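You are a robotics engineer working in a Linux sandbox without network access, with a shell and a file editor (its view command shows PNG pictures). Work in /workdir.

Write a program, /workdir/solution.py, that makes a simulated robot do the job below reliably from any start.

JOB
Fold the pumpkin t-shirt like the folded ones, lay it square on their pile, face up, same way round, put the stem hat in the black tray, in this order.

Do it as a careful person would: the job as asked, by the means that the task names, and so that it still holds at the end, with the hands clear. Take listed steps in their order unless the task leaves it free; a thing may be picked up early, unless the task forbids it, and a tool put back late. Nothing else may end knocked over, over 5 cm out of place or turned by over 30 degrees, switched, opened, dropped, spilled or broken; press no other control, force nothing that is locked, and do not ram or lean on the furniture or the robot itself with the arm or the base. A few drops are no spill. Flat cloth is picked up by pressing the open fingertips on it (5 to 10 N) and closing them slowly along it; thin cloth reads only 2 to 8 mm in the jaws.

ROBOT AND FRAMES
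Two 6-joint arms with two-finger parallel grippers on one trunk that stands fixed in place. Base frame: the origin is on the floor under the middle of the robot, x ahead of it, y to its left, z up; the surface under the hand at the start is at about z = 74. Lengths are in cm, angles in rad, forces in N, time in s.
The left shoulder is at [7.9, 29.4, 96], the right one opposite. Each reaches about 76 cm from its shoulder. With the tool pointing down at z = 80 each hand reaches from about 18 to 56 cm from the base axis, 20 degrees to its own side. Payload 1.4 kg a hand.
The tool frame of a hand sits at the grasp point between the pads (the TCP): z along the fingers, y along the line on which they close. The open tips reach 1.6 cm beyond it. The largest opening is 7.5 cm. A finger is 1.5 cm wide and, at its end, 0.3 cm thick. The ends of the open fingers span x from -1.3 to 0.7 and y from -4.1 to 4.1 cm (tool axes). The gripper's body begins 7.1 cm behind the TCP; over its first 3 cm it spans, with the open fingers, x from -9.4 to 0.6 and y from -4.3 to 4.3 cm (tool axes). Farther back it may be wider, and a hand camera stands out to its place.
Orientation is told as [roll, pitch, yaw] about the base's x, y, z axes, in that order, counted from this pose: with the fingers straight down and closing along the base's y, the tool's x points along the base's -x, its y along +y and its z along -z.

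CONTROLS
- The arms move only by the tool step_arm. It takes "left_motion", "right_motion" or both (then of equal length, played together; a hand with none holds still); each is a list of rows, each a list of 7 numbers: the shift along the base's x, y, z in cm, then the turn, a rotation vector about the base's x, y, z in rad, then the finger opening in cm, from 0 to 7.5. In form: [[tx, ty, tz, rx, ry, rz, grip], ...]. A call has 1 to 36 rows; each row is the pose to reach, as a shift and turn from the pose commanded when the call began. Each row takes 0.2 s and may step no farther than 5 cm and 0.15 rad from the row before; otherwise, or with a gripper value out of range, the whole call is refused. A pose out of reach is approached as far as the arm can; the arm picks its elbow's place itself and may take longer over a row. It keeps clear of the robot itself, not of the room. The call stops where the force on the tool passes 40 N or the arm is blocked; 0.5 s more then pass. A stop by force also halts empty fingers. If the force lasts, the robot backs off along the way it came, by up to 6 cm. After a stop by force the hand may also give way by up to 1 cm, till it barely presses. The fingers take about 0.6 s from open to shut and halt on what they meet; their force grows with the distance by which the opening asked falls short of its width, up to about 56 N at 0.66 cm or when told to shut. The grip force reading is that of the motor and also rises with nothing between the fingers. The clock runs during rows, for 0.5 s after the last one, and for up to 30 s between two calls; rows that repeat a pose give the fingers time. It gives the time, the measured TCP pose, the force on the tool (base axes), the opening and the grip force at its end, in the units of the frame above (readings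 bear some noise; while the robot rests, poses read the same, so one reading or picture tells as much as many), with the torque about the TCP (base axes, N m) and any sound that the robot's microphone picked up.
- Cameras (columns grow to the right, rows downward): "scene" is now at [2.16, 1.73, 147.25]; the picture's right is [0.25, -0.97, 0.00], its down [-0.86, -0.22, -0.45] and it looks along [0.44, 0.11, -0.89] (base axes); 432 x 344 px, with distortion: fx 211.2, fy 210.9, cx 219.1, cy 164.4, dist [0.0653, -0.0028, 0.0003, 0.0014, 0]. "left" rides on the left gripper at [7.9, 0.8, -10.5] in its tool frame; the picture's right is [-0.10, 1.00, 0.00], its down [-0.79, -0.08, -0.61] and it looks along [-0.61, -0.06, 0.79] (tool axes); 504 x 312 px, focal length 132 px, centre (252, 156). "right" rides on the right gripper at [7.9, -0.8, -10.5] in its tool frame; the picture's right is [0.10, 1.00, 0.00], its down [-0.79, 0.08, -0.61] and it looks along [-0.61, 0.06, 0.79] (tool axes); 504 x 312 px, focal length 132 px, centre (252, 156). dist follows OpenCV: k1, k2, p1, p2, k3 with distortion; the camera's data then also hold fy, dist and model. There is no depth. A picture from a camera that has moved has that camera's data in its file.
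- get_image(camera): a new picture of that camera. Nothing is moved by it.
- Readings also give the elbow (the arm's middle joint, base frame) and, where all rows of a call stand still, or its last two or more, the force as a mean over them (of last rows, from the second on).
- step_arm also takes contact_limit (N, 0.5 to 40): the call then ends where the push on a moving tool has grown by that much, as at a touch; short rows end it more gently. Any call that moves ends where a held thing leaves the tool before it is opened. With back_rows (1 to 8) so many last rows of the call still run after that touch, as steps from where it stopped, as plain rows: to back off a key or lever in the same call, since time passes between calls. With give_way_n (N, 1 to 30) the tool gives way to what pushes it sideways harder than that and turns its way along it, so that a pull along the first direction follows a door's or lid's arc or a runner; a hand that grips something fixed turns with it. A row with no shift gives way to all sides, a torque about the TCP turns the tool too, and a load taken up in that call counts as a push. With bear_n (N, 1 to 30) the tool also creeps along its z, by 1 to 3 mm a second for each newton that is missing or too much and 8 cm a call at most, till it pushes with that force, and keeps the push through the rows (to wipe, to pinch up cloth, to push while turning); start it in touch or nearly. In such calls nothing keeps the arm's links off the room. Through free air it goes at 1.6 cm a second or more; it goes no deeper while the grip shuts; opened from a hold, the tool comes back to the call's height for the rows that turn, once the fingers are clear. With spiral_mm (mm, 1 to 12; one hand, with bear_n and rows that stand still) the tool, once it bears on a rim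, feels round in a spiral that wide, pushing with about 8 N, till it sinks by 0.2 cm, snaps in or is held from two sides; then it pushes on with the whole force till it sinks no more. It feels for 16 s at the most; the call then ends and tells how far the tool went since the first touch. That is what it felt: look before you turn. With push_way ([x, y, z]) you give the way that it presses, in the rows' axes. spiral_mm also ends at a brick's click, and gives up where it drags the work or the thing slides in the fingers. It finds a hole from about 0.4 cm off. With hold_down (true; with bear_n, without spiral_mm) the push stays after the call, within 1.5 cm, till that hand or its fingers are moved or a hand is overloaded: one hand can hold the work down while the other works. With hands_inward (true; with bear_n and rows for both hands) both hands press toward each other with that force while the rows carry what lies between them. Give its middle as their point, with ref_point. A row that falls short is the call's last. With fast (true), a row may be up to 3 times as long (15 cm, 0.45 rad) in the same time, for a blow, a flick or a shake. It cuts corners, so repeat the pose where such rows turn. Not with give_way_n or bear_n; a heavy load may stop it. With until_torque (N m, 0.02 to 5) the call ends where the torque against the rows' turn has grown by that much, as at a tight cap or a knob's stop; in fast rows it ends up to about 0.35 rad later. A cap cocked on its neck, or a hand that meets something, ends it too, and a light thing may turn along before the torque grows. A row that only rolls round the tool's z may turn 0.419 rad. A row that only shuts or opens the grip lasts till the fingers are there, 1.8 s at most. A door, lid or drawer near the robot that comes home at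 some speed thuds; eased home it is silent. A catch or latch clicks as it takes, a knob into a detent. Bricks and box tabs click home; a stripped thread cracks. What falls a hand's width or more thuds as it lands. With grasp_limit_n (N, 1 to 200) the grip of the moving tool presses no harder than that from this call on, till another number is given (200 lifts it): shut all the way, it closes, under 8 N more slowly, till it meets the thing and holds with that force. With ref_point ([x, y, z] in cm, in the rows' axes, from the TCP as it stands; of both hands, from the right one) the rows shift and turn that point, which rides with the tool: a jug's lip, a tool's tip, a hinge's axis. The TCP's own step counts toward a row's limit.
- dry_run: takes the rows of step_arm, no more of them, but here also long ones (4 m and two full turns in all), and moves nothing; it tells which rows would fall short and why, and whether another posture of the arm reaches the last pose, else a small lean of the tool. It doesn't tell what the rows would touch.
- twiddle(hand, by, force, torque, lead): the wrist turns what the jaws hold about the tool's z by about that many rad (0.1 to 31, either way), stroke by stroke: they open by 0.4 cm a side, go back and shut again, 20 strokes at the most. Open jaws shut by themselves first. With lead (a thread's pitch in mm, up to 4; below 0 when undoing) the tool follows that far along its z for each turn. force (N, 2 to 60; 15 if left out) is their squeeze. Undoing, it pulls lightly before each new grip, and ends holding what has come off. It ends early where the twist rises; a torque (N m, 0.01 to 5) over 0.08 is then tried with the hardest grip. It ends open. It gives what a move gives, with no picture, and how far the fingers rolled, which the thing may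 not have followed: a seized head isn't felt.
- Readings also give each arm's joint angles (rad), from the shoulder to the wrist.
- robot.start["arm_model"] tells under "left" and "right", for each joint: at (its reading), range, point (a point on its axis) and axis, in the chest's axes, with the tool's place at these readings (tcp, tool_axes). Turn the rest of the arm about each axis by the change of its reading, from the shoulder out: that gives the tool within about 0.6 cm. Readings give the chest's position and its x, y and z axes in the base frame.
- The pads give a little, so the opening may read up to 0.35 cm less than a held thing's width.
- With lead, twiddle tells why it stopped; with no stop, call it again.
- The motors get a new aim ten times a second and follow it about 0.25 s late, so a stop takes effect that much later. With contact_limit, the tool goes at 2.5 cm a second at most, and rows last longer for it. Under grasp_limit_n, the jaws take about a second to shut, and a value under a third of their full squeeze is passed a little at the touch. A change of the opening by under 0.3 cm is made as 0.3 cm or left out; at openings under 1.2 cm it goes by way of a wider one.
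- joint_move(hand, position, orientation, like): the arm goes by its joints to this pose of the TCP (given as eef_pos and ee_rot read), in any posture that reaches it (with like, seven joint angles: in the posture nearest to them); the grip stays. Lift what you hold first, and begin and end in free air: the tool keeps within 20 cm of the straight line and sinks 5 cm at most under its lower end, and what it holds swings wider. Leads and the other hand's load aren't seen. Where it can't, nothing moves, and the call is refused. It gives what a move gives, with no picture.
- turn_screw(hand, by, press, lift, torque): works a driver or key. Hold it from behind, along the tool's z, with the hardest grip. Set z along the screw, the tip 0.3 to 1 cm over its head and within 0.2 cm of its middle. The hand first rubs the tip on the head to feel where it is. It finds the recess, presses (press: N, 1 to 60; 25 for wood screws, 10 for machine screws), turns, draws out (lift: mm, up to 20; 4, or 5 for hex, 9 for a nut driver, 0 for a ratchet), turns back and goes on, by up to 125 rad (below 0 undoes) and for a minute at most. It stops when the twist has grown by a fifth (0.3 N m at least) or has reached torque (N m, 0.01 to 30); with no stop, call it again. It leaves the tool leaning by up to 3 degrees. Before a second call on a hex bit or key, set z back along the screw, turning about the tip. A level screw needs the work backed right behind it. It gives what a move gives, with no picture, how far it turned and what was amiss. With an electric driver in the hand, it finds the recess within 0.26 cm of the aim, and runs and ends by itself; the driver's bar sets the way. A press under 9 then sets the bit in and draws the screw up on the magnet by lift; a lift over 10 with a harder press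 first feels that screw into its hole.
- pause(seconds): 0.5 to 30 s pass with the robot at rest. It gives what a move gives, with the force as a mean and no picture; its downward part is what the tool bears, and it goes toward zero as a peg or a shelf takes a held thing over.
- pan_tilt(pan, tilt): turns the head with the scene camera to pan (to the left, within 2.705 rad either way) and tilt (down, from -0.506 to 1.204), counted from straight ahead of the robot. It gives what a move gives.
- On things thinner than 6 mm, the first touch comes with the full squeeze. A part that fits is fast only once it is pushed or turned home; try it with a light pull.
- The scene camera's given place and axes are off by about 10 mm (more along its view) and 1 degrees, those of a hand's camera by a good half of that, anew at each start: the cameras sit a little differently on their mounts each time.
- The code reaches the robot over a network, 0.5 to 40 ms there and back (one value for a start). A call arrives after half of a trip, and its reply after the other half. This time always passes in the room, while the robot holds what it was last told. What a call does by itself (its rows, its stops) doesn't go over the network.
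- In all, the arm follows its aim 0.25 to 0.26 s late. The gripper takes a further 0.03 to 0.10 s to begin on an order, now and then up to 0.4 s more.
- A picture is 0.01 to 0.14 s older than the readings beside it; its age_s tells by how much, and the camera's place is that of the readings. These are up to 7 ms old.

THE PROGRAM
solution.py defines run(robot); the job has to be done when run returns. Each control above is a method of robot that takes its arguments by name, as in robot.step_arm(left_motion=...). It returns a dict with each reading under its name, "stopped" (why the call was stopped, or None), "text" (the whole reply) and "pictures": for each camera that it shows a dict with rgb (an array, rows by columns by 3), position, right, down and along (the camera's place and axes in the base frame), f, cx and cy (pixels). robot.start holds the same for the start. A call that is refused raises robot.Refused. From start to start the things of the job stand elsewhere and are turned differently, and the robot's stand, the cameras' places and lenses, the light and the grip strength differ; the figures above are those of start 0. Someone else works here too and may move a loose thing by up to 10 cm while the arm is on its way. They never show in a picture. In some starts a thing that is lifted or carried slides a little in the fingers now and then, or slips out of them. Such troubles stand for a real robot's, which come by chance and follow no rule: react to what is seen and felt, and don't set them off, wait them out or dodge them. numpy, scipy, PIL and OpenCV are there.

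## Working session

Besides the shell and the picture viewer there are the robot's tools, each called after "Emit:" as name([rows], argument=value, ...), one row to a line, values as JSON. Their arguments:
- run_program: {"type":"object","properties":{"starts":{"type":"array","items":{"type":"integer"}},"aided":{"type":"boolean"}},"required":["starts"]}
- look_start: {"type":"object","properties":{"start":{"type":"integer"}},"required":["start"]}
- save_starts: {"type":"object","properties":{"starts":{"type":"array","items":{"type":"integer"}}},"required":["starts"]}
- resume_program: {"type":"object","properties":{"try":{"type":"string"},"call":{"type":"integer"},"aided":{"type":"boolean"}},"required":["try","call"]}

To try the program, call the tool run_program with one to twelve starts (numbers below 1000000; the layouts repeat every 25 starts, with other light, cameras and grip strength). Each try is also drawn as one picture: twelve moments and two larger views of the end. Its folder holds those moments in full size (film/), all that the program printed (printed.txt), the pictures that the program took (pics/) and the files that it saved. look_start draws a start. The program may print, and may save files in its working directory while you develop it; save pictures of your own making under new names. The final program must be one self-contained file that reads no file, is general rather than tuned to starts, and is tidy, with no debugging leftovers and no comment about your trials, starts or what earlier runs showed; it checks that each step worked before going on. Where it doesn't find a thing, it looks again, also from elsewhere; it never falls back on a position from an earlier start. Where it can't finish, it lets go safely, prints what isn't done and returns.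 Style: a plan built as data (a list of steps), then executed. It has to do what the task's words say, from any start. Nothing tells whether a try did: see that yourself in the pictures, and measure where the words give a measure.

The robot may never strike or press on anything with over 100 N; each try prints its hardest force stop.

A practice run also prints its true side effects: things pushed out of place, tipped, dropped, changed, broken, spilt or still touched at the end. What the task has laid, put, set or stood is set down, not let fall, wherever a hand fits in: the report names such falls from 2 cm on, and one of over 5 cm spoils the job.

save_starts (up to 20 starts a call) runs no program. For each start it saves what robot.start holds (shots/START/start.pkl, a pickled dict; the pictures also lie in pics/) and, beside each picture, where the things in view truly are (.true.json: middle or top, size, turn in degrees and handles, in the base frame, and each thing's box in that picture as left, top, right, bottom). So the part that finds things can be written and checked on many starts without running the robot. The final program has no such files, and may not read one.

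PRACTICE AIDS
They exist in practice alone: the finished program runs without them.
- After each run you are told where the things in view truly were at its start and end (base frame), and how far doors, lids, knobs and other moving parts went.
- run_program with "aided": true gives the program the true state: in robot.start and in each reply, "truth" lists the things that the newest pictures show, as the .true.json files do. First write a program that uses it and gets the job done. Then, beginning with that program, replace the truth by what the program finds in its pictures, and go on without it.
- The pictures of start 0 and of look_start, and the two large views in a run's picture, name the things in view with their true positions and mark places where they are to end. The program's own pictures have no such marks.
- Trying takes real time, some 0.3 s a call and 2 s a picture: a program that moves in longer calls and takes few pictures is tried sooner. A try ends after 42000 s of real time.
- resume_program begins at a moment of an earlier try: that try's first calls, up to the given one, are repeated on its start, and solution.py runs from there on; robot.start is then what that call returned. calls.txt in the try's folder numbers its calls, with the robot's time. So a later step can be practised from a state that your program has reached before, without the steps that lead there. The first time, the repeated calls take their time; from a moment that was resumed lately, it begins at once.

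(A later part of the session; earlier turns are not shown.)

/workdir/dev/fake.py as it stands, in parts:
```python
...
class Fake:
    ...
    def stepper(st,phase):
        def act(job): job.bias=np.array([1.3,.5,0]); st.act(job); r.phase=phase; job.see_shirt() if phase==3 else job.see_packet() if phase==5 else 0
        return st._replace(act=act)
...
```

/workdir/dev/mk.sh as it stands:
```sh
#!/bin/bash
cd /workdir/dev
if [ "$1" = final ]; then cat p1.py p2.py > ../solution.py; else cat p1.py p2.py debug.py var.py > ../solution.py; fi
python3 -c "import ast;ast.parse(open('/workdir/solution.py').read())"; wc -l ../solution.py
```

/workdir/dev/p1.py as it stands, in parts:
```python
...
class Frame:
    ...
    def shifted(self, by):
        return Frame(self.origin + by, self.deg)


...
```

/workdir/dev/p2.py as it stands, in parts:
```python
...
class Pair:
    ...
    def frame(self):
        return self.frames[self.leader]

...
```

```bash
cd /workdir/dev; sed -n 480,640p p2.py; cat debug.py; cat fake.py
```

```text
def is_square(job):
    """The shirt's print lies over the place where that of the pile showed."""
    def finder(picture):
        stack = nearest(cloth_patches(picture, LAID_HEIGHT), job.pile.centre)
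        if stack and stack.shows_face:
            frame, likeness = match_face(job.pile, stack)
            return frame if likeness > 0.7 else None

    job.laid, pile = job.eyes.find("shirt's face", finder), job.pile.frame
    slack = 1 + 0.3 * job.nudges
    return distance(job.laid.origin, pile.origin) < 1.2 * slack and abs(job.laid.deg - pile.deg) < 4.5 * slack


def square_up(job):
    shift, by = job.pile.frame.origin - job.laid.origin, 1.15 * (job.pile.frame.deg - job.laid.deg)
    spot = job.pile_frames["right"].at(0, 0, LAID_HEIGHT) - shift
    drag(job.arms, "right", Pose(spot, upright(-by / 2), 7.4), [(shift, upright(by / 2))], 7)
    job.nudges += 1


def stem_grip(job, hand, place, leans=range(20, 50, 2)):
    """The tool's axes and lean for holding the hat at a place, with its camera clear of the pile."""
    straight = heading(place - SHOULDER[hand])
    for swerve in sorted(range(-60, 61, 10), key=abs):
        for lean in leans:
            axes = leaned(upright(straight + swerve), -direction(straight + swerve), lean)
            tip = on_stem(place, axes).tip
            camera = tip + axes @ CAMERA_CORNER
            beside = np.abs(job.pile_frames[hand].local(camera)).max() > HALF_WIDTH + 6
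            if reaches(hand, tip, axes) and (beside or camera[2] > TABLE + LAID_HEIGHT + 1.3):
                return axes, lean
    return None, None


def on_stem(place, axes, grip=None):
    return Pose(place + HAT_STEM * UP + axes @ TIP, axes, grip)


def take_hat(job):
    """Take the hat by its stem. Gives the hand that holds it, its lean, and how high it holds it."""
    arms, hat = job.arms, job.hat + job.bias
    hand = next((hand for hand in ("right", "left") if stem_grip(job, hand, hat)[1]), None)
    if hand is None:
        raise Trouble("the hat is out of reach")
    hat[2] = table_reading(hand, hat)
    axes, lean = stem_grip(job, hand, hat)
    arms.come({hand: on_stem(hat, axes, 7).raised(12)})
    for height in (12, 4, 4, 4, 4):
        arms.settle({hand: [on_stem(hat, axes).raised(height)]})
        seen = find_hat(job.eyes.from_hand(hand), hat, within=14)
        if seen is None:
            raise Trouble("the hat is not where it was seen")
        moved, hat = distance(seen, hat), seen
        if height < 12 and moved < 0.8:
            break
        if moved > 2.5:
            axes, lean = stem_grip(job, hand, hat)
            if axes is None:
                raise Trouble(f"the hat is out of the {hand} hand's reach")
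    arms.settle({hand: [on_stem(hat, axes).raised(1.5)]})
    for height in (0, -1.3):
        arms.settle({hand: [on_stem(hat, axes, 7).raised(height)] * 2})
        arms.move({hand: [Pose(grip=0)]}, grasp_limit_n=15)
        held_at = arms.pose(hand).tip[2] - on_stem(hat, axes).tip[2]
        arms.nudge({hand: [HAT_CARRY * UP]}, step=1.5)
        if arms.holds(hand, 0.5):
            return hand, lean, held_at
        arms.move({hand: [Pose(grip=7)] * 3})
    raise Trouble("the fingers missed the hat")


def move_hat(job):
    """Set the hat in the tray or, with the left hand, down where the right one reaches it."""
    arms = job.arms
    hand, lean, held_at = take_hat(job)
    place = job.tray.shifted(job.bias).at(0, 0, TRAY_FLOOR) if hand == "right" else HANDOVER
    place = place + (table_reading(hand, place) - TABLE) * UP
    axes, _ = stem_grip(job, hand, place, [lean])
    if axes is None:
        raise Trouble("the tray is out of reach")
    for within in (12, 3):
        arms.settle({hand: [on_stem(place, axes).raised(held_at + HAT_CARRY)]}, step=2, turn=0.1)
        tray = hand == "right" and find_tray(job.eyes.from_hand(hand), place, within)
        if tray:
            place = at_height(tray.origin, place[2])
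    if not arms.holds(hand, 0.5):
        raise Trouble("the hat slipped out of the fingers")
    arms.settle({hand: [on_stem(place, axes).raised(held_at + 2)]}, step=2)
    arms.settle({hand: [on_stem(place, axes).raised(held_at - 0.2)] * 2}, step=0.7)
    arms.move({hand: [Pose(grip=5)] * 3}, grasp_limit_n=200)
    arms.nudge({hand: [4 * UP, 13 * UP]})


def hat_is_in_tray(job):
    job.tray = job.eyes.find("tray", find_tray)
    job.hat = job.eyes.find("hat", lambda picture: find_hat(picture, job.tray.origin))
    return np.abs(job.tray.local(job.hat)).max() < 2.8


# ---------------------------------------------------------------- the plan

Step = namedtuple("Step", "name act done tries", defaults=(None, 2))

PLAN = [
    Step("find the shirt and the pile", survey),
    Step("check the hand cameras", calibrate),
    Step("fold the left side in", partial(fold_side, side=1), partial(side_is_in, side=1), 3),
    Step("fold the right side in", partial(fold_side, side=-1), partial(side_is_in, side=-1), 3),
    Step("pull the hem clear of the robot", pull_out, hem_is_clear, 3),
    Step("turn the hem corners in", tuck_corner, lambda job: not stray_corners(job), 3),
    Step("fold the hem up to the collar", fold_across, is_packet),
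    Step("turn the folded shirt round", turn_packet, is_turned, 4),
    Step("measure the pile", measure_pile),
    Step("take the folded shirt by its open end", take_packet),
    Step("lay it on the pile", lay_on_pile, tries=1),
    Step("set it square on the pile", square_up, is_square, 3),
    Step("put the hat in the tray", move_hat, hat_is_in_tray, 6),
]


def let_go(arms):
    """Set down whatever the hands hold, open them and raise them."""
    holding = [hand for hand in SIDES if arms.holds(hand)]
    if holding:
        arms.move({hand: [Pose(at_height(arms.aim[hand].tip, TABLE + 2))] for hand in holding},
                  contact_limit=10)
        arms.move({hand: [Pose(grip=5)] * 3 for hand in holding}, grasp_limit_n=200)
    arms.rise(SIDES, 88)


def carry_out(job, step):
    """Act till the step's check finds it done; a step without one checks itself as it goes."""
    for tries_left in range(step.tries, -1, -1):
        try:
            if step.done and step.done(job):
                return True
            if tries_left:
                step.act(job)
                if not step.done:
                    return True
        except (Trouble, job.arms.robot.Refused) as trouble:
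            print(f"Trouble in '{step.name}': {trouble}")
            with suppress(Trouble, job.arms.robot.Refused):
                let_go(job.arms)
    return False


def run(robot):
    job = Job(robot)
    for index, step in enumerate(PLAN):
        if not carry_out(job, step):
            print("Not done:", "; ".join(step.name for step in PLAN[index:]))
            break
    with suppress(Trouble, robot.Refused):
        job.arms.park()


# ================= development only =================
import os, re, pickle, glob
_m = re.search(r'(\d+)_start(\d+)', os.getcwd())
RUN, START = (int(_m[1]), int(_m[2])) if _m else (0, int(os.environ.get('START', 0)))
_LOG = open('log.txt', 'w')
np.set_printoptions(precision=2, suppress=True, linewidth=200)
def log(*a): print(*a, file=_LOG, flush=True)
class D: step = 0; calls = 0; count = {}; resume = None; stop = 99; tag = ''; truth = []
def _caller():
    import sys
    f = sys._getframe(2); names = []
    while f:
        if f.f_code.co_name not in ('move', 'play', 'bear', 'call', 'settle', 'nudge', '<dictcomp>', '<listcomp>', '<genexpr>', 'picture', 'from_hand'): names.append(f.f_code.co_name)
        f = f.f_back
    return names[0]
class Proxy:
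    def __init__(s, robot): s._r = robot; s.start = robot.start; s.Refused = robot.Refused; s.last = robot.start
    def __getattr__(s, name):
        def call(**kw):
            D.calls += 1
            r = getattr(s._r, name)(**kw)
            if name == 'step_arm':
                s.last = r; out = f"{D.calls} [{r['time_s']:.0f}] {_caller()}"
                for h in SIDES:
                    if h + '_motion' in kw:
                        R = Rotation.from_euler('xyz', r[h + '_ee_rot']).as_matrix() @ POINTING_DOWN
                        out += f" {h[0]}{np.round(r[h + '_eef_pos'] + R @ TIP, 1)}{np.degrees(r[h + '_ee_rot']).round().astype(int)} F{np.round(r[h + '_force']).astype(int)} o{r[h + '_opening']}/{r[h + '_finger_force']:.0f}"
                log(re.sub(r'\[ +', '[', re.sub(' +', ' ', out)), ('STOP ' + str(r['stopped'])[:100]) if r['stopped'] else '')
                for line in r['text'].split('\n'):
                    if not re.match(r'(time_s|left_|right_|chest|head|stopped|stops so|(left|right) joints allow)', line): log('  !!', line[:160])
            if name == 'get_image':
                cam = kw['camera']; key = f"{D.step}{cam[0]}"; D.count[key] = D.count.get(key, -1) + 1
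                data = (r['pictures'][cam], {k: v for k, v in r.items() if k != 'pictures'}, {k: v for k, v in s.last.items() if k != 'pictures'})
                for n in [f"{key}{D.count[key]}"] + [f"S{D.step}"] * (cam == 'scene'): pickle.dump(data, open(f'p_{n}.pkl', 'wb'))
                D.truth = r.get('truth') or []
                T = [t for t in D.truth if t['name'] == ('stem hat' if D.step == len(PLAN) - 1 else 'pumpkin t-shirt')]
                log(f"{D.calls} pic {key}{D.count[key]}", *(([T[0]['own_corners'], T[0]['neck'], T[0]['top_z']] if 'neck' in T[0] else [T[0]['centre'], T[0]['tilt']]) if T else []))
            return r
        return call
def _logged(name, show):
    f = globals()[name]
    def g(*a, **k):
        r = f(*a, **k); log('  >', name, show(r, a)); return r
    globals()[name] = g
_logged('match', lambda r, a: f"{r[0][:2]} q{r[1]:.2f} at {(a[2] + r[0])[:2]}")
_logged('mount_error', lambda r, a: r); _logged('find_hat', lambda r, a: r); _logged('take_edge', lambda r, a: np.array([r.gap, *r.aside.values()])); _logged('find_tray', lambda r, a: r and r.origin[:2])
def _plain(v):
    if isinstance(v, (Frame, Patch)): return ('@', type(v).__name__, _plain(vars(v)))
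    if isinstance(v, Pose): return ('@', 'Pose', v._asdict())
    return {k: _plain(x) for k, x in v.items()} if isinstance(v, dict) else v
def _rich(v):
    if isinstance(v, tuple) and v and isinstance(v[0], str) and v[0] == '@':
        if v[1] == 'Pose': return Pose(**v[2])
        o = object.__new__(globals()[v[1]]); vars(o).update(_rich(v[2])); return o
    return {k: _rich(x) for k, x in v.items()} if isinstance(v, dict) else v
def peek(job, *cams):
    for c in cams: job.eyes.picture(c)
_carry_out = carry_out
def carry_out(job, step):
    D.step = PLAN.index(step)
    if D.step > D.stop: return True
    if D.resume:
        if D.step < D.resume[1]: return True
        st = _rich(pickle.load(open(f'/workdir/runs/{D.resume[0]:03d}_start{START}/state{D.resume[-1]}.pkl', 'rb'))); D.resume = None
        job.arms.aim = st.pop('aim'); job.eyes.mount = st.pop('mount'); job.eyes.gains = st.pop('gains'); job.eyes.head = st.pop('head'); D.calls = st.pop('calls'); vars(job).update(st)
    st = {k: v for k, v in vars(job).items() if k not in ('arms', 'eyes', 'pair')}
    pickle.dump(_plain(dict(st, aim=job.arms.aim, mount=job.eyes.mount, gains=job.eyes.gains, head=job.eyes.head, calls=D.calls)), open(f'state{D.step}.pkl', 'wb'))
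    log(f"== {D.step} {step.name} (call {D.calls}) bias {job.bias[:2]}")
    ok = _carry_out(job, step)
    if D.step == 11: log('  > square:', ok); ok = True
    c = job.cloth
    if c is not None: log('  > after:', ok, 'shirt', job.shirt.origin[:2], round(job.shirt.deg, 1), *(('box', c.frame.origin[:2], c.frame.deg, np.array([c.length, c.width, c.fill])) if c.frame else ('out', np.array(job.outermost(1)), np.array(job.outermost(-1)))))
    return ok
_print = print
def print(*a, **k):
    if 'file' not in k: log('  PRINT', *a)
    _print(*a, **k)
_run = run
def run(robot):
    _run(Proxy(robot))
    if D.stop < 99: robot.pan_tilt(pan=2.6, tilt=-.4)
_release = release
def release(arms, hands, *a):
    for h in list(hands)[:1]: arms.robot.get_image(camera=h)
    _release(arms, hands, *a)
    for h in list(hands)[:1]: arms.robot.get_image(camera=h)
_check_hold = check_hold
def check_hold(arms, hands):
    for h in hands if len(hands) > 1 else (): arms.robot.get_image(camera=h)
    _check_hold(arms, hands)
_widen_grip = widen_grip
def widen_grip(arms, inward, opening):
    log('  > widen', opening)
    _widen_grip(arms, inward, opening)
    for h in SIDES: arms.robot.get_image(camera=h)
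_logged('missed_layers', lambda r, a: r)
_logged('match_face', lambda r, a: f"shift {np.array(a[0].frame.local(r[0].origin))} turn {r[0].deg - a[0].frame.deg} q{r[1]:.2f}")
# offline smoke test: an ideal robot that returns saved pictures
import sys,pickle,glob,json,os,numpy as np,runpy
from scipy.spatial.transform import Rotation as Rot
from view import load
def things(n): return json.load(open(glob.glob(f'/workdir/shots/{n}/pics/*scene.true.json')[0]))['things']
def centre(n,name): return np.array([t for t in things(n) if t['name']==name][0]['centre'])*[1,1,0]
class Fake:
    class Refused(Exception): pass
    def __init__(s,n):
        s.start=pickle.load(open(f'/workdir/shots/0/start.pkl','rb')); s.s=dict(s.start); s.s['stopped']=None; s.s['text']=''; s.phase=0; s.n=n
    def step_arm(s,**kw):
        s.s=dict(s.s); n=None
        for h in ('left','right'):
            m=kw.get(h+'_motion')
            if m is None: continue
            m=np.array(m); assert len(m)<=36 and n in (None,len(m)); n=len(m)
            full=np.vstack([np.zeros(7),m]); st=np.linalg.norm(np.diff(full[:,:3],axis=0),axis=1).max(); r=Rot.from_rotvec(full[:,3:6]); tr=(r[1:]*r[:-1].inv()).magnitude().max()
            assert st<=5 and tr<=.15 and m[:,6].min()>=0 and m[:,6].max()<=7.5,(st,tr)
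            s.s[h+'_eef_pos']=np.array(s.s[h+'_eef_pos'])+m[-1,:3]; s.s[h+'_ee_rot']=list((Rot.from_rotvec(m[-1,3:6])*Rot.from_euler('xyz',s.s[h+'_ee_rot'])).as_euler('xyz'))
            s.s[h+'_opening']=round(max(.8,m[-1,6]),2)
            if 'bear_n' in kw: s.s[h+'_eef_pos'][2]=75.8
        s.s['time_s']+=.2*n+.5; return s.s
    def get_image(s,camera):
        if camera!='scene': return s.s
        p=[s.start['pictures']['scene'],None,load('15_0','B')[0],load('15_0','P')[0],load('15_0','X')[0],load('15_0','T')[0],load('19_0','Y')[0],load('19_0','Y')[0]][s.phase]
        if p is None: p=dict(s.start['pictures']['scene'])
        d=centre(s.n,'pumpkin t-shirt')-centre(0,'pumpkin t-shirt'); d[0]*=s.phase<3
        return {**s.s,'pictures':{'scene':{**p,'position':p['position']+d}}}
    def pan_tilt(s,**k): return s.s
    def pause(s,**k): return s.s
os.makedirs('/tmp/f',exist_ok=True); os.chdir('/tmp/f')
for n in sys.argv[1:]:
    os.environ['START']=n; g=runpy.run_path('/workdir/solution.py'); G=g['run'].__globals__; r=Fake(int(n)%25)
    G['match']=lambda *a,**k:(np.zeros(3),1.); G['mount_error']=lambda *a:np.zeros(3); G['white_balance']=lambda p:np.array([1.05,1.22,1.27]); ft=G['find_tray']; G['find_tray']=lambda p,*a: None if a else ft(p)
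    fh=G['find_hat']; G['find_hat']=lambda p,near,within=None: near if within else (near if r.phase==7 else fh(p,near))
    def stepper(st,phase):
        def act(job): job.bias=np.array([1.3,.5,0]); st.act(job); r.phase=phase; job.see_shirt() if phase==3 else job.see_packet() if phase==5 else 0
        return st._replace(act=act)
    P=G['PLAN']
    for i,st in enumerate(P):
        for key,ph in (('left side',1),('right side',2),('pull',3),('hem up',4),('round',5),('lay the',6),('hat',7)):
            if key in st.name: P[i]=stepper(st,ph)
        if 'left side' in st.name: P[i]=P[i]._replace(done=lambda job,d=st.done:d(job) or r.phase>=1)
    if 'D' in G: G['D'].resume=None
    g['run'](r); print(n,'t',round(r.s['time_s']))
```

```bash
cd /workdir/dev; cat p1.py
```

```text
"""Fold the pumpkin t-shirt, lay it on the pile of folded ones, put the stem hat in the tray.

The shirt lies face down with its hem toward the robot. Its sides are folded in by the sleeve tips
and its hem is folded up to the collar. The packet is turned round on the table, taken by its open
end and laid over onto the pile, where it comes to lie face up with the collar away from the robot.

The scene camera tells where things are; the hand cameras guide the last centimetres.
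Lengths are in cm and headings in degrees, in the base frame. A hand's pose is that of its tips.
"""
from collections import namedtuple
from contextlib import suppress
from dataclasses import dataclass, field
from functools import partial

import cv2
import numpy as np
from scipy.optimize import least_squares
from scipy.spatial.transform import Rotation

UP = np.array([0, 0, 1.0])
LEVEL = np.array([1, 1, 0.0])
SIDES = {"left": 1, "right": -1}

# The robot.
SHOULDER = {"left": np.array([6, 30, 96.0]), "right": np.array([6, -30, 96.0])}
UPPER_ARM, FOREARM, WRIST_LINK = 26.4, 25.2, 7.35
POINTING_DOWN = np.diag([-1, 1, -1.0])
TIP = np.array([0, 0, 1.6])                 # from the TCP, in tool axes
WRIST = np.array([-4.24, 0, -18.35])        # from the tips, in tool axes
CAMERA_CORNER = np.array([9.6, 0, -10.8])   # from the tips, in tool axes
SAG = 0.7                                   # how far under its aim a hand comes to rest
PLATE_EDGE, PLATE_TOP = 16.0, 85.5          # the plate on which the arms stand
PAIR_LEAN, PAIR_GAP = 33, 10.6              # what hands side by side need to clear each other
HEAD_VIEWS = [(0.15, 1.05), (0.15, 0.9), (0.45, 1.1), (-0.2, 1.05)]

# The things. The shirt's outline is given as (u from the hem, v from the middle).
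TABLE = 74.0
HEM_CORNER, SLEEVE_TIP, NECK_POINT, NAPE = (0, 15.05), (30.6, 23), (39.7, 5.1), (38.5, 0)
OPEN_SIDE = [HEM_CORNER, (22.7, 15), (22.3, 18.8), SLEEVE_TIP, (35, 16), NECK_POINT]
PILE_OUTLINE = [(-9.9, 8.7), (8.1, 8.7), (9.9, 5.1), (8.7, 0), (9.9, -5.1), (8.1, -8.7), (-9.9, -8.7)]
PILE_NAPE, PILE_HEIGHT, LAID_HEIGHT = 8.7, 4.1, 7.7
TRAY_SIZE, TRAY_HEIGHT, TRAY_FLOOR = 10.0, 1.8, 0.4
HAT_BRIM, HAT_STEM = 1.0, 4.3               # heights of the leaves and of the grip on the stem
HAT_CARRY = 3.8                             # just enough to clear the tray's rim
HANDOVER = np.array([50, 2, TABLE])         # a free spot that both hands reach


class Trouble(Exception):
    """A step did not go as planned."""


# ---------------------------------------------------------------- geometry

def vec(*values):
    return np.array(values, float)


def unit(v):
    return v / np.linalg.norm(v)


def wrap(deg):
    return (deg + 180) % 360 - 180


def direction(deg):
    return vec(np.cos(np.radians(deg)), np.sin(np.radians(deg)), 0)


def heading(v):
    return np.degrees(np.arctan2(v[1], v[0]))


def at_height(point, z):
    return vec(point[0], point[1], z)


def distance(a, b):
    """Distance along the table."""
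    return np.hypot(a[0] - b[0], a[1] - b[1])


def rotation(rotvec):
    return Rotation.from_rotvec(rotvec).as_matrix()


def blend(first, last, share):
    """The orientation that lies the given share of the way between two others."""
    return rotation(Rotation.from_matrix(last @ first.T).as_rotvec() * share) @ first


def leaned(axes, toward, deg):
    """The tool's axes after its body has leaned over toward a level direction."""
    return rotation(np.cross(UP, toward) * np.radians(deg)) @ axes


def upright(yaw):
    return rotation(UP * np.radians(yaw)) @ POINTING_DOWN


class Frame:
    """A place and heading on the table: u runs along the heading, v to its left."""

    def __init__(self, origin, deg):
        self.origin, self.deg = at_height(origin, TABLE), wrap(deg)
        self.u, self.v = direction(deg), direction(deg + 90)

    def at(self, u, v, z=0.0):
        return self.origin + u * self.u + v * self.v + z * UP

    def local(self, points):
        offset = np.asarray(points)[..., :2] - self.origin[:2]
        return offset @ self.u[:2], offset @ self.v[:2]

    def polygon(self, corners):
        return np.array([self.at(u, v) for u, v in corners])

    def shifted(self, by):
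        return Frame(self.origin + by, self.deg)


# ---------------------------------------------------------------- the arms

def reach(hand, place):
    return distance(place, SHOULDER[hand])


def nearer_hand(place):
    return min(SIDES, key=lambda hand: reach(hand, place))


def table_reading(hand, place):
    """The height at which a hand reads the table: the farther out, the more the arm sags."""
    return TABLE + 0.2 + 0.6 * min(reach(hand, place) / 50, 1.1) ** 4


def posture(hand, tip, axes):
    """Reach to spare (cm), wrist pitch and wrist roll (rad) of an arm with its tool so placed."""
    wrist = tip + axes @ WRIST - SHOULDER[hand]
    out = unit(wrist * LEVEL)
    across = np.cross(UP, out)
    along = axes[:, 2]
    link = unit(along - (along @ across) * across)
    span = vec(wrist @ out - 2, wrist[2]) - WRIST_LINK * vec(link @ out, link[2])
    length = np.linalg.norm(span)
    bend = np.arccos(np.clip((length**2 + FOREARM**2 - UPPER_ARM**2) / (2 * length * FOREARM), -1, 1))
    pitch = np.arctan2(span[1], span[0]) - bend - np.arctan2(link[2], link @ out) - 0.25
    normal = np.cross(across, link)
    roll = np.arctan2(axes[:, 0] @ np.cross(normal, along), axes[:, 0] @ normal)
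    return UPPER_ARM + FOREARM - length, pitch, roll


def reaches(hand, tip, axes, spare=2.5):
    slack, pitch, roll = posture(hand, tip, axes)
    return slack > spare and pitch < 1.3 and abs(roll) < 1.9


def least_lean(hand, tip, yaw, toward=None, spare=3.0):
    """The most upright tool axes that reach a place, leaning toward the shoulder or as told."""
    if toward is None:
        toward = unit((SHOULDER[hand] - tip) * LEVEL)
    for deg in range(60):
        axes = leaned(upright(yaw), toward, deg)
        if reaches(hand, tip, axes, spare):
            return axes
    raise Trouble(f"the {hand} hand does not reach {np.round(tip)}")


def within_joints(hand, tip, axes):
    """The given axes, turned no more than the joints' ranges make necessary."""
    def misses(turn):
        slack, pitch, roll = posture(hand, tip, rotation(turn) @ axes)
        return [*turn, *(30 * np.maximum([(1.8 - slack) / 10, pitch - 1.5, abs(roll) - 1.98], 0))]

    return rotation(least_squares(misses, np.zeros(3)).x) @ axes


def paired(hand, tip, deg, pitch=0.0):
    """Tool axes for work side by side: closing along a heading, leaning apart, pitched forward."""
    side = SIDES[hand]
    for lean in range(PAIR_LEAN, 41):
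        axes = leaned(upright(deg - 90 * side), direction(deg + 90 * side), lean)
        axes = leaned(axes, direction(deg), pitch)
        if posture(hand, tip, axes)[0] > 2.5:
            break
    return axes


class Pose(namedtuple("Pose", "tip axes grip", defaults=(None, None, None))):
    def raised(self, by):
        return self._replace(tip=self.tip + by * UP)

    def finger_tips(self):
        return np.array([self.tip + self.axes @ vec(0.45, side * (self.grip / 2 + 0.15), 0)
                         for side in (-1, 1)])


ASIDE = {"left": Pose(vec(36, 42, 88), leaned(upright(20), direction(153), 11), 3),
         "right": Pose(vec(32, -24, 90), leaned(upright(45), direction(-90), 20), 3)}
PARKED = {"left": Pose(vec(24, 50, 98), leaned(upright(45), direction(-135), 17), 4),
          "right": Pose(vec(24, -45, 98), leaned(upright(-30), direction(140), 16), 4)}


class Arms:
    """Moves the hands along ways of poses. What a pose leaves open stays as it is."""

    def __init__(self, robot):
        self.robot, self.reply = robot, robot.start
        self.aim = {hand: self.pose(hand) for hand in SIDES}

    def pose(self, hand):
        axes = Rotation.from_euler("xyz", self.reply[hand + "_ee_rot"]).as_matrix() @ POINTING_DOWN
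        tip = np.array(self.reply[hand + "_eef_pos"]) + axes @ TIP
        return Pose(tip, axes, float(np.clip(self.reply[hand + "_opening"], 0, 7.5)))

    def lag(self, hand):
        """How far the aim lies beyond the place that the soft arm has got to."""
        return self.aim[hand].tip - self.pose(hand).tip

    def holds(self, hand, least=0.09):
        return self.aim[hand].grip == 0 and self.pose(hand).grip > least

    def move(self, ways, step=4.8, turn=0.145, **options):
        rows = [{hand: self.aim[hand] for hand in ways}]
        for poses in zip(*ways.values()):
            goal = {hand: Pose(*(old if new is None else new for new, old in zip(pose, rows[-1][hand])))
                    for hand, pose in zip(ways, poses)}
            for row in self._divide(rows[-1], self._reachable(goal), step, turn):
                rows += self._divide(rows[-1], self._reachable(row), 4.9, 0.148)
        self.play({hand: [row[hand] for row in rows[1:]] for hand in ways}, **options)

    def play(self, paths, **options):
        """Send rows as they are, in as many calls as it takes."""
        for first in range(0, len(next(iter(paths.values()))), 36):
            part = {hand: path[first:first + 36] for hand, path in paths.items()}
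            motions = {hand + "_motion": [self._row(hand, pose) for pose in path]
                       for hand, path in part.items()}
            self.reply = self.robot.step_arm(**motions, **options)
            stopped = self.reply["stopped"]
            for hand, path in part.items():
                self._note_aim(hand, path[-1], "bear_n" in options)
            if stopped and ("contact_limit" in options or "bear_n" in options):
                return
            if stopped:
                raise Trouble(stopped)
            if "out of reach" in self.reply["text"]:
                return

    def bear(self, paths, force):
        self.play(paths, bear_n=force, push_way=[0, 0, -1])

    def press(self, hands, force):
        """Lower hands till they bear on what is under them."""
        for _ in range(3):
            self.bear({hand: [self.aim[hand]] * 8 for hand in hands}, force)
            hands = [hand for hand in hands if self.reply[hand + "_force"][2] < 2.5]
            if self.reply["stopped"] or not hands:
                return

    def lift(self, shifts):
        """Come off the table from where the hands are; pressing has bent the arms out of their aim."""
        with suppress(Trouble):
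            self.move({hand: [Pose(self.pose(hand).tip + shift + SAG * UP)] * 2
                       for hand, shift in shifts.items()})

    def _note_aim(self, hand, goal, bearing):
        reached = self.pose(hand)
        if self.reply["stopped"] or "out of reach" in self.reply["text"]:
            goal = reached._replace(grip=goal.grip)
        elif bearing:
            give = 0.2 + (reach(hand, goal.tip) / 35) ** 2
            goal = goal._replace(tip=at_height(goal.tip, reached.tip[2] - give))
        self.aim[hand] = goal

    def _row(self, hand, pose):
        start = self.aim[hand]
        shift = (pose.tip - pose.axes @ TIP) - (start.tip - start.axes @ TIP)
        turn = Rotation.from_matrix(pose.axes @ start.axes.T).as_rotvec()
        return [float(x) for x in (*shift, *turn, pose.grip)]

    def apart(self, tips):
        """Aims for one hand or both, moved so far that the hands clear each other."""
        left, right = (tips.get(hand, self.aim[hand].tip) for hand in SIDES)
        lack = max(0, PAIR_GAP - distance(left, right)) * unit((left - right) * LEVEL) / len(tips)
        return {hand: tip + SIDES[hand] * lack for hand, tip in tips.items()}

    def _reachable(self, row):
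        """The row with the hands far enough apart and leaning as their joints need."""
        tips = self.apart({hand: pose.tip for hand, pose in row.items()})
        return {hand: Pose(tips[hand], within_joints(hand, tips[hand], pose.axes), pose.grip)
                for hand, pose in row.items()}

    @staticmethod
    def _divide(first, last, step, turn):
        count = 1
        for hand, a in first.items():
            b = last[hand]
            count = max(count, np.linalg.norm(b.tip - a.tip) / step,
                        np.linalg.norm(b.tip - a.tip - (b.axes - a.axes) @ TIP) / 4.9,
                        Rotation.from_matrix(b.axes @ a.axes.T).magnitude() / turn)
        return [{hand: Pose(a.tip + (last[hand].tip - a.tip) * share,
                            blend(a.axes, last[hand].axes, share),
                            a.grip + (last[hand].grip - a.grip) * share) for hand, a in first.items()}
                for share in np.linspace(0, 1, int(np.ceil(count)) + 1)[1:]]

    def rise(self, hands, z=86.0):
        low = [hand for hand in hands if self.aim[hand].tip[2] < z - 0.5]
        if low:
            self.move({hand: [Pose(at_height(self.aim[hand].tip, z))] for hand in low})

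    def park(self, hands=tuple(SIDES)):
        """Take the hands out of the scene camera's view."""
        away = [hand for hand in hands if not self.parked(hand)]
        if away:
            self.rise(away)
            self.move({hand: [ASIDE[hand], PARKED[hand]] for hand in away})
        for hand in away:
            aim = self.aim[hand]
            self.aim[hand] = aim._replace(tip=at_height(aim.tip, self.pose(hand).tip[2] + SAG))

    def parked(self, hand):
        return distance(self.aim[hand].tip, PARKED[hand].tip) < 3

    def come(self, goals):
        """Bring hands from wherever they are to poses in free air over the table."""
        self.rise(goals, 82.0)
        self.move({hand: [ASIDE[hand] if self.parked(hand) else Pose(), goal]
                   for hand, goal in goals.items()})

    def settle(self, ways, **options):
        """Move so that the hands themselves, not just their aims, get to the poses."""
        self.move({hand: [pose._replace(tip=pose.tip + self.lag(hand)) for pose in way]
                   for hand, way in ways.items()}, **options)

    def nudge(self, shifts, **options):
        """Move along ways that are given as shifts from where the hands are."""
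        self.move({hand: [Pose(self.aim[hand].tip + shift) for shift in way]
                   for hand, way in shifts.items()}, **options)


# ---------------------------------------------------------------- pictures

GRID = 0.25
MAT = np.array([120, 150, 120.0])   # the colour that the mat has once a picture is white-balanced
ORANGE = 0.065                      # the redness halfway between the mat's and the cloth's


def project(picture, points):
    """Columns and rows at which points show."""
    offset = np.asarray(points, float) - picture["position"]
    depth = offset @ picture["along"]
    x, y = (offset @ picture[axis] / np.maximum(depth, 1e-3) for axis in ("right", "down"))
    if "dist" in picture:
        k1, k2, p1, p2, k3 = picture["dist"]
        r = np.minimum(x * x + y * y, 4)
        scale = 1 + k1 * r + k2 * r**2 + k3 * r**3
        x, y = (x * scale + 2 * p1 * x * y + p2 * (r + 2 * x * x),
                y * scale + p1 * (r + 2 * y * y) + 2 * p2 * x * y)
    return (np.where(depth > 0, picture["cx"] + picture["f"] * x, -9),
            np.where(depth > 0, picture["cy"] + picture.get("fy", picture["f"]) * y, -9))


class TopView:
    """A picture redrawn as a map of the level plane at height z. What it doesn't show is black."""

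    def __init__(self, picture, z, centre=(44, 4), half=(32, 52), grid=GRID):
        self.z, self.grid, self.corner = z, grid, vec(*centre[:2]) - half
        counts = np.round(2 * np.ones(2) * half / grid).astype(int) + 1
        x, y = np.meshgrid(*(low + np.arange(n) * grid for low, n in zip(self.corner, counts)))
        self.points = np.stack([x, y, np.full_like(x, z)], -1)
        columns, rows = (np.clip(a, -9, 9999).astype("f4") for a in project(picture, self.points))
        self.rgb = cv2.remap(picture["rgb"].astype("f4"), columns, rows, cv2.INTER_LINEAR)
        self.shown = self.rgb.max(-1) > 3

    def redness(self):
        return (self.rgb[..., 0] - self.rgb[..., 1]) / (self.rgb.sum(-1) + 12)

    def orange(self):
        return self.redness() > ORANGE

    def leaf_green(self):
        red, green, blue = np.moveaxis(self.rgb / MAT, -1, 0)
        return (green > 1.35 * blue + 0.05) & (green > 1.1 * red)

    def darkness(self):
        return np.clip(1 - self.rgb.max(-1) / MAT.max(), 0, 1) * self.shown

    def patches(self, mask, least_area, trim=3):
        """The connected parts of a mask, with their holes filled and thin lines left out."""
        filled = np.zeros(mask.shape, "u1")
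        cv2.drawContours(filled, self._contours(mask.astype("u1")), -1, 1, cv2.FILLED)
        filled = cv2.morphologyEx(filled, cv2.MORPH_OPEN, np.ones((trim, trim)))
        found = []
        for contour in self._contours(filled):
            if cv2.contourArea(contour) * self.grid**2 > least_area:
                inside = cv2.drawContours(np.zeros_like(filled), [contour], -1, 1, cv2.FILLED) > 0
                outline = self.points[contour[:, 0, 1], contour[:, 0, 0]]
                core = cv2.erode(inside.astype("u1"), np.ones((9, 9))) > 0
                vivid = self.rgb[..., 0] - self.rgb[..., 1]
                printed = core & (vivid < 0.6 * np.median(vivid[inside]))
                found.append(Patch(self.points[inside], outline, self.points[printed], self.grid))
        return found

    @staticmethod
    def _contours(mask):
        return cv2.findContours(mask, cv2.RETR_EXTERNAL, cv2.CHAIN_APPROX_NONE)[0]


class Patch:
    """A region of a top view: its points, its outline and the points of the dark print on it."""

    def __init__(self, points, outline, printed, grid):
        self.points, self.outline, self.printed = points, outline, printed
        self.area, self.centre = len(points) * grid**2, points.mean(0)
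        self.shows_face = len(printed) * grid**2 > 10
        self.frame = self.length = self.width = self.fill = None

    def boxed(self, deg):
        """Fit the smallest rectangle whose length runs within 40 degrees of a heading."""
        boxes = []
        for angle in deg + np.arange(-40, 40.5, 1.0):
            low, high = np.percentile(Frame(self.centre, angle).local(self.points[::3]), [2, 98], axis=1)
            boxes.append((np.prod(high - low), angle, (low + high) / 2, (high - low) / 0.96))
        _, angle, middle, (self.length, self.width) = min(boxes, key=lambda box: box[0])
        self.frame = Frame(Frame(self.centre, angle).at(*middle), angle)
        self.fill = self.area / (self.length * self.width)
        return self


def white_balance(picture):
    """The gains that give the mat its usual colour. The mat is the least red part of the table."""
    view = TopView(picture, TABLE, (46, 10), (24, 32), 1.0)
    colours, redness = view.rgb[view.shown], view.redness()[view.shown]
    return MAT / np.median(colours[redness <= np.percentile(redness, 40)], axis=0)


def nearest(patches, point):
    return min(patches, key=lambda patch: distance(patch.centre, point), default=None)


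def shirt_outline(folded=(), half_width=9.0):
    """The shirt's outline with the given sides (+1 left, -1 right) folded in."""
    folded_side = [(0, half_width), (37.9, half_width), NECK_POINT]
    left, right = ([(u, side * v) for u, v in (folded_side if side in folded else OPEN_SIDE)]
                   for side in (1, -1))
    return np.array(left + [NAPE] + right[::-1])


def fit_outline(picture, patch, corners, guess):
    """The frame in which an outline fits a patch best, and the share of the patch's edge it meets."""
    eye = picture["position"]
    hidden = eye[0] + (PLATE_EDGE - eye[0]) * (eye[2] - TABLE) / (eye[2] - PLATE_TOP)
    points = patch.outline[patch.outline[:, 0] > hidden + 2.5][::2]
    edges = np.roll(corners, -1, 0) - corners

    def gaps(x):
        offset = np.stack(Frame(x[:2], x[2]).local(points), 1)[:, None] - corners
        share = np.clip((offset * edges).sum(-1) / (edges**2).sum(-1), 0, 1)
        return np.linalg.norm(offset - share[..., None] * edges, axis=-1).min(1)

    x = vec(*guess.origin[:2], guess.deg)
    for scale in (3.0, 1.3):
        x = least_squares(gaps, x, loss="cauchy", f_scale=scale).x
    return Frame(x[:2], x[2]), np.mean(gaps(x) < 1.5)


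def cloth_patches(picture, z):
    view = TopView(picture, TABLE + z)
    return view.patches(view.orange(), 150)


def find_spread_shirt(picture):
    for patch in cloth_patches(picture, 0.3):
        if patch.area > 900:
            guesses = (Frame(patch.centre - 20.5 * direction(deg), deg) for deg in (0, -20, 20))
            frame, share = max((fit_outline(picture, patch, shirt_outline(), guess) for guess in guesses),
                               key=lambda fit: fit[1])
            if share > 0.75:
                return frame, patch
    return None


def find_pile(picture, near):
    """The folded shirts: a filled rectangle of cloth with the dark face printed on it."""
    boxes = [patch.boxed(0) for patch in cloth_patches(picture, PILE_HEIGHT) if patch.area < 500]
    return nearest([box for box in boxes if 15 < box.width < 23 and 15 < box.length < 25
                    and box.fill > 0.88 and box.shows_face], near)


def match_face(face, seen):
    """The frame of a seen print, given that of the same print elsewhere, and how alike they are."""
    def drawn(points, frame, half):
        bins = np.arange(-half, half + 0.01, GRID)
        return cv2.GaussianBlur(np.histogram2d(*frame.local(points), (bins, bins))[0].astype("f4"), (0, 0), 1.5)

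    pattern, found = drawn(face.printed, face.frame, 10), []
    for deg in face.frame.deg + np.arange(-40, 41.0):
        frame = Frame(seen.printed.mean(0) + face.frame.origin - face.printed.mean(0), deg)
        score = cv2.matchTemplate(drawn(seen.printed, frame, 15), pattern, cv2.TM_CCORR_NORMED)
        shift = np.array(np.unravel_index(score.argmax(), score.shape)) * GRID - 5
        found.append((Frame(frame.at(*shift), deg), score.max()))
    return max(found, key=lambda candidate: candidate[1])


def find_tray(picture, near=(48, 0), within=(20, 44)):
    """The tray shows as a square black rim with brighter ground all round it."""
    reach = TRAY_SIZE / 2 + 2
    view = TopView(picture, TABLE + TRAY_HEIGHT - 0.3, near, np.add(within, reach))
    darkness, half = view.darkness(), int(reach / GRID)
    inner = np.s_[half:-half, half:-half]
    spots = np.stack(np.meshgrid(*[np.arange(-half - 10, half + 11) * GRID] * 2), -1)
    found = []
    for deg in range(-45, 45, 5):
        out = np.abs(Frame(vec(0, 0), deg).local(spots)).max(0) - TRAY_SIZE / 2
        rim, ground = (-0.9 < out) & (out < 0), (0.8 < out) & (out < 1.8)
        contrast = cv2.filter2D(darkness, -1, rim / rim.sum() - ground / ground.sum())[inner]
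        found.append((contrast.max(), Frame(view.points[inner].reshape(-1, 3)[contrast.argmax()], deg)))
    contrast, frame = max(found, key=lambda candidate: candidate[0])
    return frame if contrast > 0.4 else None


def find_hat(picture, near, within=None):
    """The middle of the hat's leaves, at the level of a point of the table near it."""
    area = {"centre": near, "half": within, "grid": 0.1} if within else {"grid": 0.2}
    view = TopView(picture, near[2] + HAT_BRIM, **area)
    hats = []
    for patch in view.patches(view.leaf_green(), 4):
        middle, radius = cv2.minEnclosingCircle(patch.outline[:, :2].astype("f4"))
        if 1.5 < radius < 4:
            hats.append(at_height(middle, near[2]))
    return min(hats, key=lambda hat: distance(hat, near), default=None)


def match(picture, outline, around, levels, size=4.0, search=3.5):
    """The shift that fits a prism of cloth best to a picture, judged near one point, and how well."""
    grid = 0.1
    view = TopView(picture, np.mean(levels), around, size, grid)
    weight = (np.clip((view.redness() - ORANGE) / 0.1, -1, 1) * (view.rgb.max(-1) > 25)).astype("f4")
    margin = int(round(search / grid))
    shape = np.zeros(np.add(weight.shape, 2 * margin), "u1")
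    eye = picture["position"]
    for z in np.linspace(*levels, 4):
        seen = eye[:2] + (outline[:, :2] - eye[:2]) * (eye[2] - view.z) / (eye[2] - z)
        cv2.fillPoly(shape, [np.round(((seen - view.corner) / grid + margin) * 16).astype("i4")],
                     255, cv2.LINE_8, 4)
    score = cv2.matchTemplate(shape.astype("f4") / 127.5 - 1, weight, cv2.TM_CCORR)
    score /= np.abs(weight).sum() + 1
    shift_y, shift_x = (margin - np.indices(score.shape)) * grid
    best = np.argmax(score - 0.025 * (shift_x**2 + shift_y**2) / search**2)
    return vec(shift_x.flat[best], shift_y.flat[best], 0), score.flat[best]


def mount_error(picture, pose):
    """How far a hand camera sits from its given place (tool axes), judged by its own finger tips."""
    tips = pose.finger_tips()
    seen = []
    for column, row in np.stack(project(picture, tips), 1).astype(int):
        window = picture["rgb"][row - 18:row + 20, column - 17:column + 18].max(2).astype("f4")
        window = cv2.resize(window, None, fx=4, fy=4, interpolation=cv2.INTER_CUBIC)
        dark, bright = np.percentile(window[-16:], 8), np.percentile(window[:24], 20)
        labels = cv2.connectedComponents((window < (dark + bright) / 2).astype("u1"))[1]
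        if bright < 1.7 * dark or not labels[-1].any():
            return None
        rows, columns = np.nonzero(labels == np.bincount(labels[-1][labels[-1] > 0]).argmax())
        if rows.min() < 8:
            return None
        seen.append([column - 17.5 + (columns[rows < rows.min() + 6].mean() + 0.5) / 4,
                     row - 18.5 + (rows.min() + 2.5) / 4])

    def misses(error):
        moved = {**picture, "position": picture["position"] + pose.axes @ error}
        return (np.stack(project(moved, tips), 1) - seen).ravel()

    fit = least_squares(misses, np.zeros(3))
    return fit.x if np.abs(fit.fun).max() < 4 else None


class Eyes:
    def __init__(self, robot, arms):
        self.robot, self.arms = robot, arms
        self.head = None
        self.mount = {hand: np.zeros(3) for hand in SIDES}
        self.gains = {}

    def picture(self, camera):
        picture = self.robot.get_image(camera=camera)["pictures"][camera]
        if camera not in self.gains:
            self.gains[camera] = white_balance(picture)
        return {**picture, "rgb": (picture["rgb"] * self.gains[camera]).astype("f4")}

    def find(self, name, finder):
        """Look for a thing with the hands out of the way, from other head poses too if need be."""
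        self.arms.park()
        for view in HEAD_VIEWS:
            if view != self.head:
                self.robot.pan_tilt(pan=view[0], tilt=view[1])
                self.head = view
            found = finder(self.picture("scene"))
            if found is not None:
                return found
        raise Trouble(f"the {name} is not to be seen")

    def from_hand(self, hand):
        """A hand camera's picture, with its mount corrected and the fingers blacked out."""
        picture, pose = self.picture(hand), self.arms.pose(hand)
        picture["position"] = picture["position"] + pose.axes @ self.mount[hand]
        finger = np.array([(x, y, 0.15) for x in (-1.4, 0.8) for y in (-0.25, 0.6)]
                          + [(x, y, -7) for x in (-2.5, 2.5) for y in (-0.3, 4.5)])
        for side in (-1, 1):
            corners = pose.tip + ((finger + vec(0, pose.grip / 2, 0)) * vec(1, side, 1)) @ pose.axes.T
            hull = cv2.convexHull(np.stack(project(picture, corners), 1).astype("i4"))
            cv2.fillConvexPoly(picture["rgb"], hull, (0, 0, 0))
        return picture
```

```bash
cd /workdir/dev; sed -i "s/('lay the',6)/('lay it',6)/" fake.py; python3 - <<'E'
s=open('fake.py').read()
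s=s.replace("    def stepper(st,phase):","    G['Pinch'].left_behind=lambda s,p:False; G['match_face']=lambda a,b:(a.frame.shifted(np.array([1.5,0,0])),.9)\n    def stepper(st,phase):")
open('fake.py','w').write(s)
E
./mk.sh; time python3 fake.py 8 10 2>&1 | tail -20; tail -30 /tmp/f/log.txt | cut -c1-200; cat fin.py
```

```text
1349 ../solution.py
8 t 193
10 t 192
145 [169] let_fall l[35.5 -3.9 89.7][-10 -33 -81] F[-1 0 0] o2.5/0 r[37.6 -33.8 89.1][10 -33 89] F[0 0 0] o2.5/0 
  !! 
  > after: True shirt [26.12 14.52] -0.2 box [37.75  6.88] 0.0 [18.23 16.93  0.99]
== 11 set it square on the pile (call 145) bias [1.3 0.5]
146 [174] park l[24. 50. 99.1][0 -17 45] F[-1 0 0] o4.0/0 r[24. -45. 99.8][-3 -16 -30] F[0 0 0] o4.0/0 
  !! 
147 pic 11s0
148 [177] come r[30.7 -20.1 87. ][0 0 0] F[0 0 0] o7.4/0 
  !! 
149 [178] drag r[30.7 -20.1 83.1][0 0 0] F[0 0 0] o7.4/0 
  !! 
150 [180] press r[30.7 -20.1 74.2][0 0 0] F[0 0 0] o7.4/0 
  !! 
151 [182] press r[30.7 -20.1 74.2][0 0 0] F[0 0 0] o7.4/0 
  !! 
152 [184] press r[30.7 -20.1 74.2][0 0 0] F[0 0 0] o7.4/0 
  !! 
153 [185] drag r[29.2 -20.1 74.2][0 0 0] F[0 0 0] o7.4/0 
  !! 
154 [186] lift r[29.2 -20.1 78.6][0 0 0] F[0 0 0] o7.4/0 
  !! 
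155 [187] drag r[29.2 -20.1 83.6][0 0 0] F[0 0 0] o7.4/0 
  !! 
156 [188] rise r[29.2 -20.1 86.7][0 0 0] F[0 0 0] o7.4/0 
  !! 
157 [192] park r[24. -45. 98.7][-3 -16 -30] F[0 0 0] o4.0/0 
  !! 
158 pic 11s1
  > square: True
  > after: True shirt [26.12 14.52] -0.2 box [37.75  6.88] 0.0 [18.23 16.93  0.99]
# fin.py cols run/starts [name]: laid shirt from the scene camera, drawn at its own height, with the pile's true outline
from view import *
ims=[]; name=sys.argv[3] if len(sys.argv)>3 else 'S9'
for spec in sys.argv[2].split('+'):
  run,starts=spec.split('/')
  if '-' in starts: a,b=starts.split('-'); starts=','.join(map(str,range(int(a),int(b)+1)))
  for s in starts.split(','):
    try: p,r,_=load(f'{run}_{s}',name)
    except Exception: continue
    P=[t for t in r['truth'] if t['name'].startswith('folded')][0]; T=[t for t in r['truth'] if t['name']=='pumpkin t-shirt'][0]; c=P['centre']; k=float(os.environ.get('K',9))
    x=(int(c[0]-15),int(c[0]+15)); y=(int(c[1]-14),int(c[1]+14)); im=cv2.convertScaleAbs(top(p,z=79.8,s=k,x=x,y=y,grid=False),alpha=1.2)
    a=np.radians(P['yaw']+90); u=np.array([np.cos(a),np.sin(a)]); v=np.array([-u[1],u[0]]); px=lambda q:(int((y[1]-q[1])*k),int((x[1]-q[0])*k))
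    cv2.polylines(im,[np.array([px(c[:2]+i*9.95*u+j*9*v) for i,j in((1,1),(1,-1),(-1,-1),(-1,1))])],True,(255,255,255),1)
    for q in T['corners']: cv2.circle(im,px(q),3,(0,255,0),-1)
    for q in T['own_corners']+[T['neck']]: cv2.circle(im,px(q),2,(255,0,0),-1)
    cv2.putText(im,f"{s} top{T['top_z']} o{T['lies_open']}",(2,12),0,.45,(0,255,255),1); ims.append(im)
cv2.imwrite('/workdir/v/o.png',tile(ims,int(sys.argv[1])))
real	0m8.332s
user	0m7.680s
sys	0m0.540s
```

Emit:
resume_program(try="024_start110", call=154, aided=true)

```text
start 110: the program ran to its end; ended at 245 s after 29 calls; force stops 0; side effects: none; picture: runs/025_start110/film.png
truly, at the start (base frame, cm): pumpkin t-shirt middle [47.3, 14.7, 74.2], its own corners (two of the hem, then the upper outer ends) [[26.2, 0.4, 74.2], [27.4, 30.5, 74.2], [58.2, 37.3, 74.3], [56.5, -8.7, 74.3]], the middle of its top edge [65.3, 14.0, 74.2], 100% lying open; stem hat middle [56.9, -14.4, 76.3], turned -6.0 degrees; tray top [52.7, -26.5, 74.4], turned -90.0 degrees; folded pumpkin t-shirt middle [32.7, -19.5, 77.0], turned -89.0 degrees; folded pumpkin t-shirt middle [33.4, -20.2, 75.0], turned -92.0 degrees; black tray middle [52.7, -26.5, 74.9], turned -90.0 degrees
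truly, at the end (base frame, cm): pumpkin t-shirt middle [31.7, -19.4, 79.5], its own corners (two of the hem, then the upper outer ends) [[40.2, -15.0, 80.2], [41.7, -22.6, 80.2], [33.0, -16.3, 79.1], [31.5, -15.8, 79.3]], the middle of its top edge [39.4, -20.2, 79.6], 28% lying open; stem hat middle [56.9, -14.4, 76.3], turned -6.0 degrees; tray top [52.7, -26.5, 74.4], turned -90.0 degrees; blue plug middle [45.2, 44.6, 74.7], turned 90.0 degrees; black plug middle [41.2, 65.3, 74.7], turned 90.0 degrees; folded pumpkin t-shirt middle [32.7, -19.5, 77.0], turned -89.0 degrees; yellow plug middle [49.2, 51.6, 74.7], turned 90.0 degrees; folded pumpkin t-shirt middle [33.4, -20.2, 75.0], turned -92.0 degrees; red plug middle [53.2, 44.3, 74.7], turned 90.0 degrees; black lead middle [40.5, 79.6, 74.6]; black tray middle [52.7, -26.5, 74.9], turned -90.0 degrees
```

Emit:
resume_program(try="024_start108", call=154, aided=true)

```text
start 108: the program ran to its end; ended at 227 s after 20 calls; force stops 0; side effects: none; picture: runs/026_start108/film.png
truly, at the start (base frame, cm): pumpkin t-shirt middle [44.3, 14.6, 74.2], its own corners (two of the hem, then the upper outer ends) [[24.4, -1.3, 74.2], [23.2, 28.8, 74.3], [53.5, 38.0, 74.3], [55.3, -8.0, 74.3]], the middle of its top edge [62.3, 15.3, 74.2], 100% lying open; stem hat middle [60.3, -15.6, 76.3], turned 111.0 degrees; tray top [52.7, -26.5, 74.4], turned -90.0 degrees; folded pumpkin t-shirt middle [33.4, -19.4, 77.0], turned -85.0 degrees; folded pumpkin t-shirt middle [34.1, -19.8, 75.0], turned -87.0 degrees; red tie bar middle [60.7, -68.8, 75.2], turned 0.0 degrees; black tray middle [52.7, -26.5, 74.9], turned -90.0 degrees; blue eye lever middle [61.5, -73.5, 75.3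], turned 0.0 degrees; blue eye lever middle [61.5, -78.5, 75.3], turned 0.0 degrees
truly, at the end (base frame, cm): pumpkin t-shirt middle [33.2, -19.4, 79.6], its own corners (two of the hem, then the upper outer ends) [[43.6, -13.6, 78.6], [40.4, -21.8, 78.6], [35.8, -14.4, 79.0], [29.4, -21.8, 79.0]], the middle of its top edge [40.0, -17.6, 80.3], 24% lying open; stem hat middle [60.3, -15.6, 76.3], turned 111.0 degrees; tray top [52.7, -26.5, 74.4], turned -90.0 degrees; blue plug middle [45.2, 44.6, 74.7], turned 90.0 degrees; black plug middle [41.2, 65.3, 74.7], turned 90.0 degrees; yellow plug middle [49.2, 51.6, 74.7], turned 90.0 degrees; folded pumpkin t-shirt middle [33.4, -19.4, 77.0], turned -85.0 degrees; folded pumpkin t-shirt middle [34.1, -19.8, 75.0], turned -87.0 degrees; red plug middle [53.2, 44.3, 74.7], turned 90.0 degrees; black tray middle [52.7, -26.5, 74.9], turned -90.0 degrees
```

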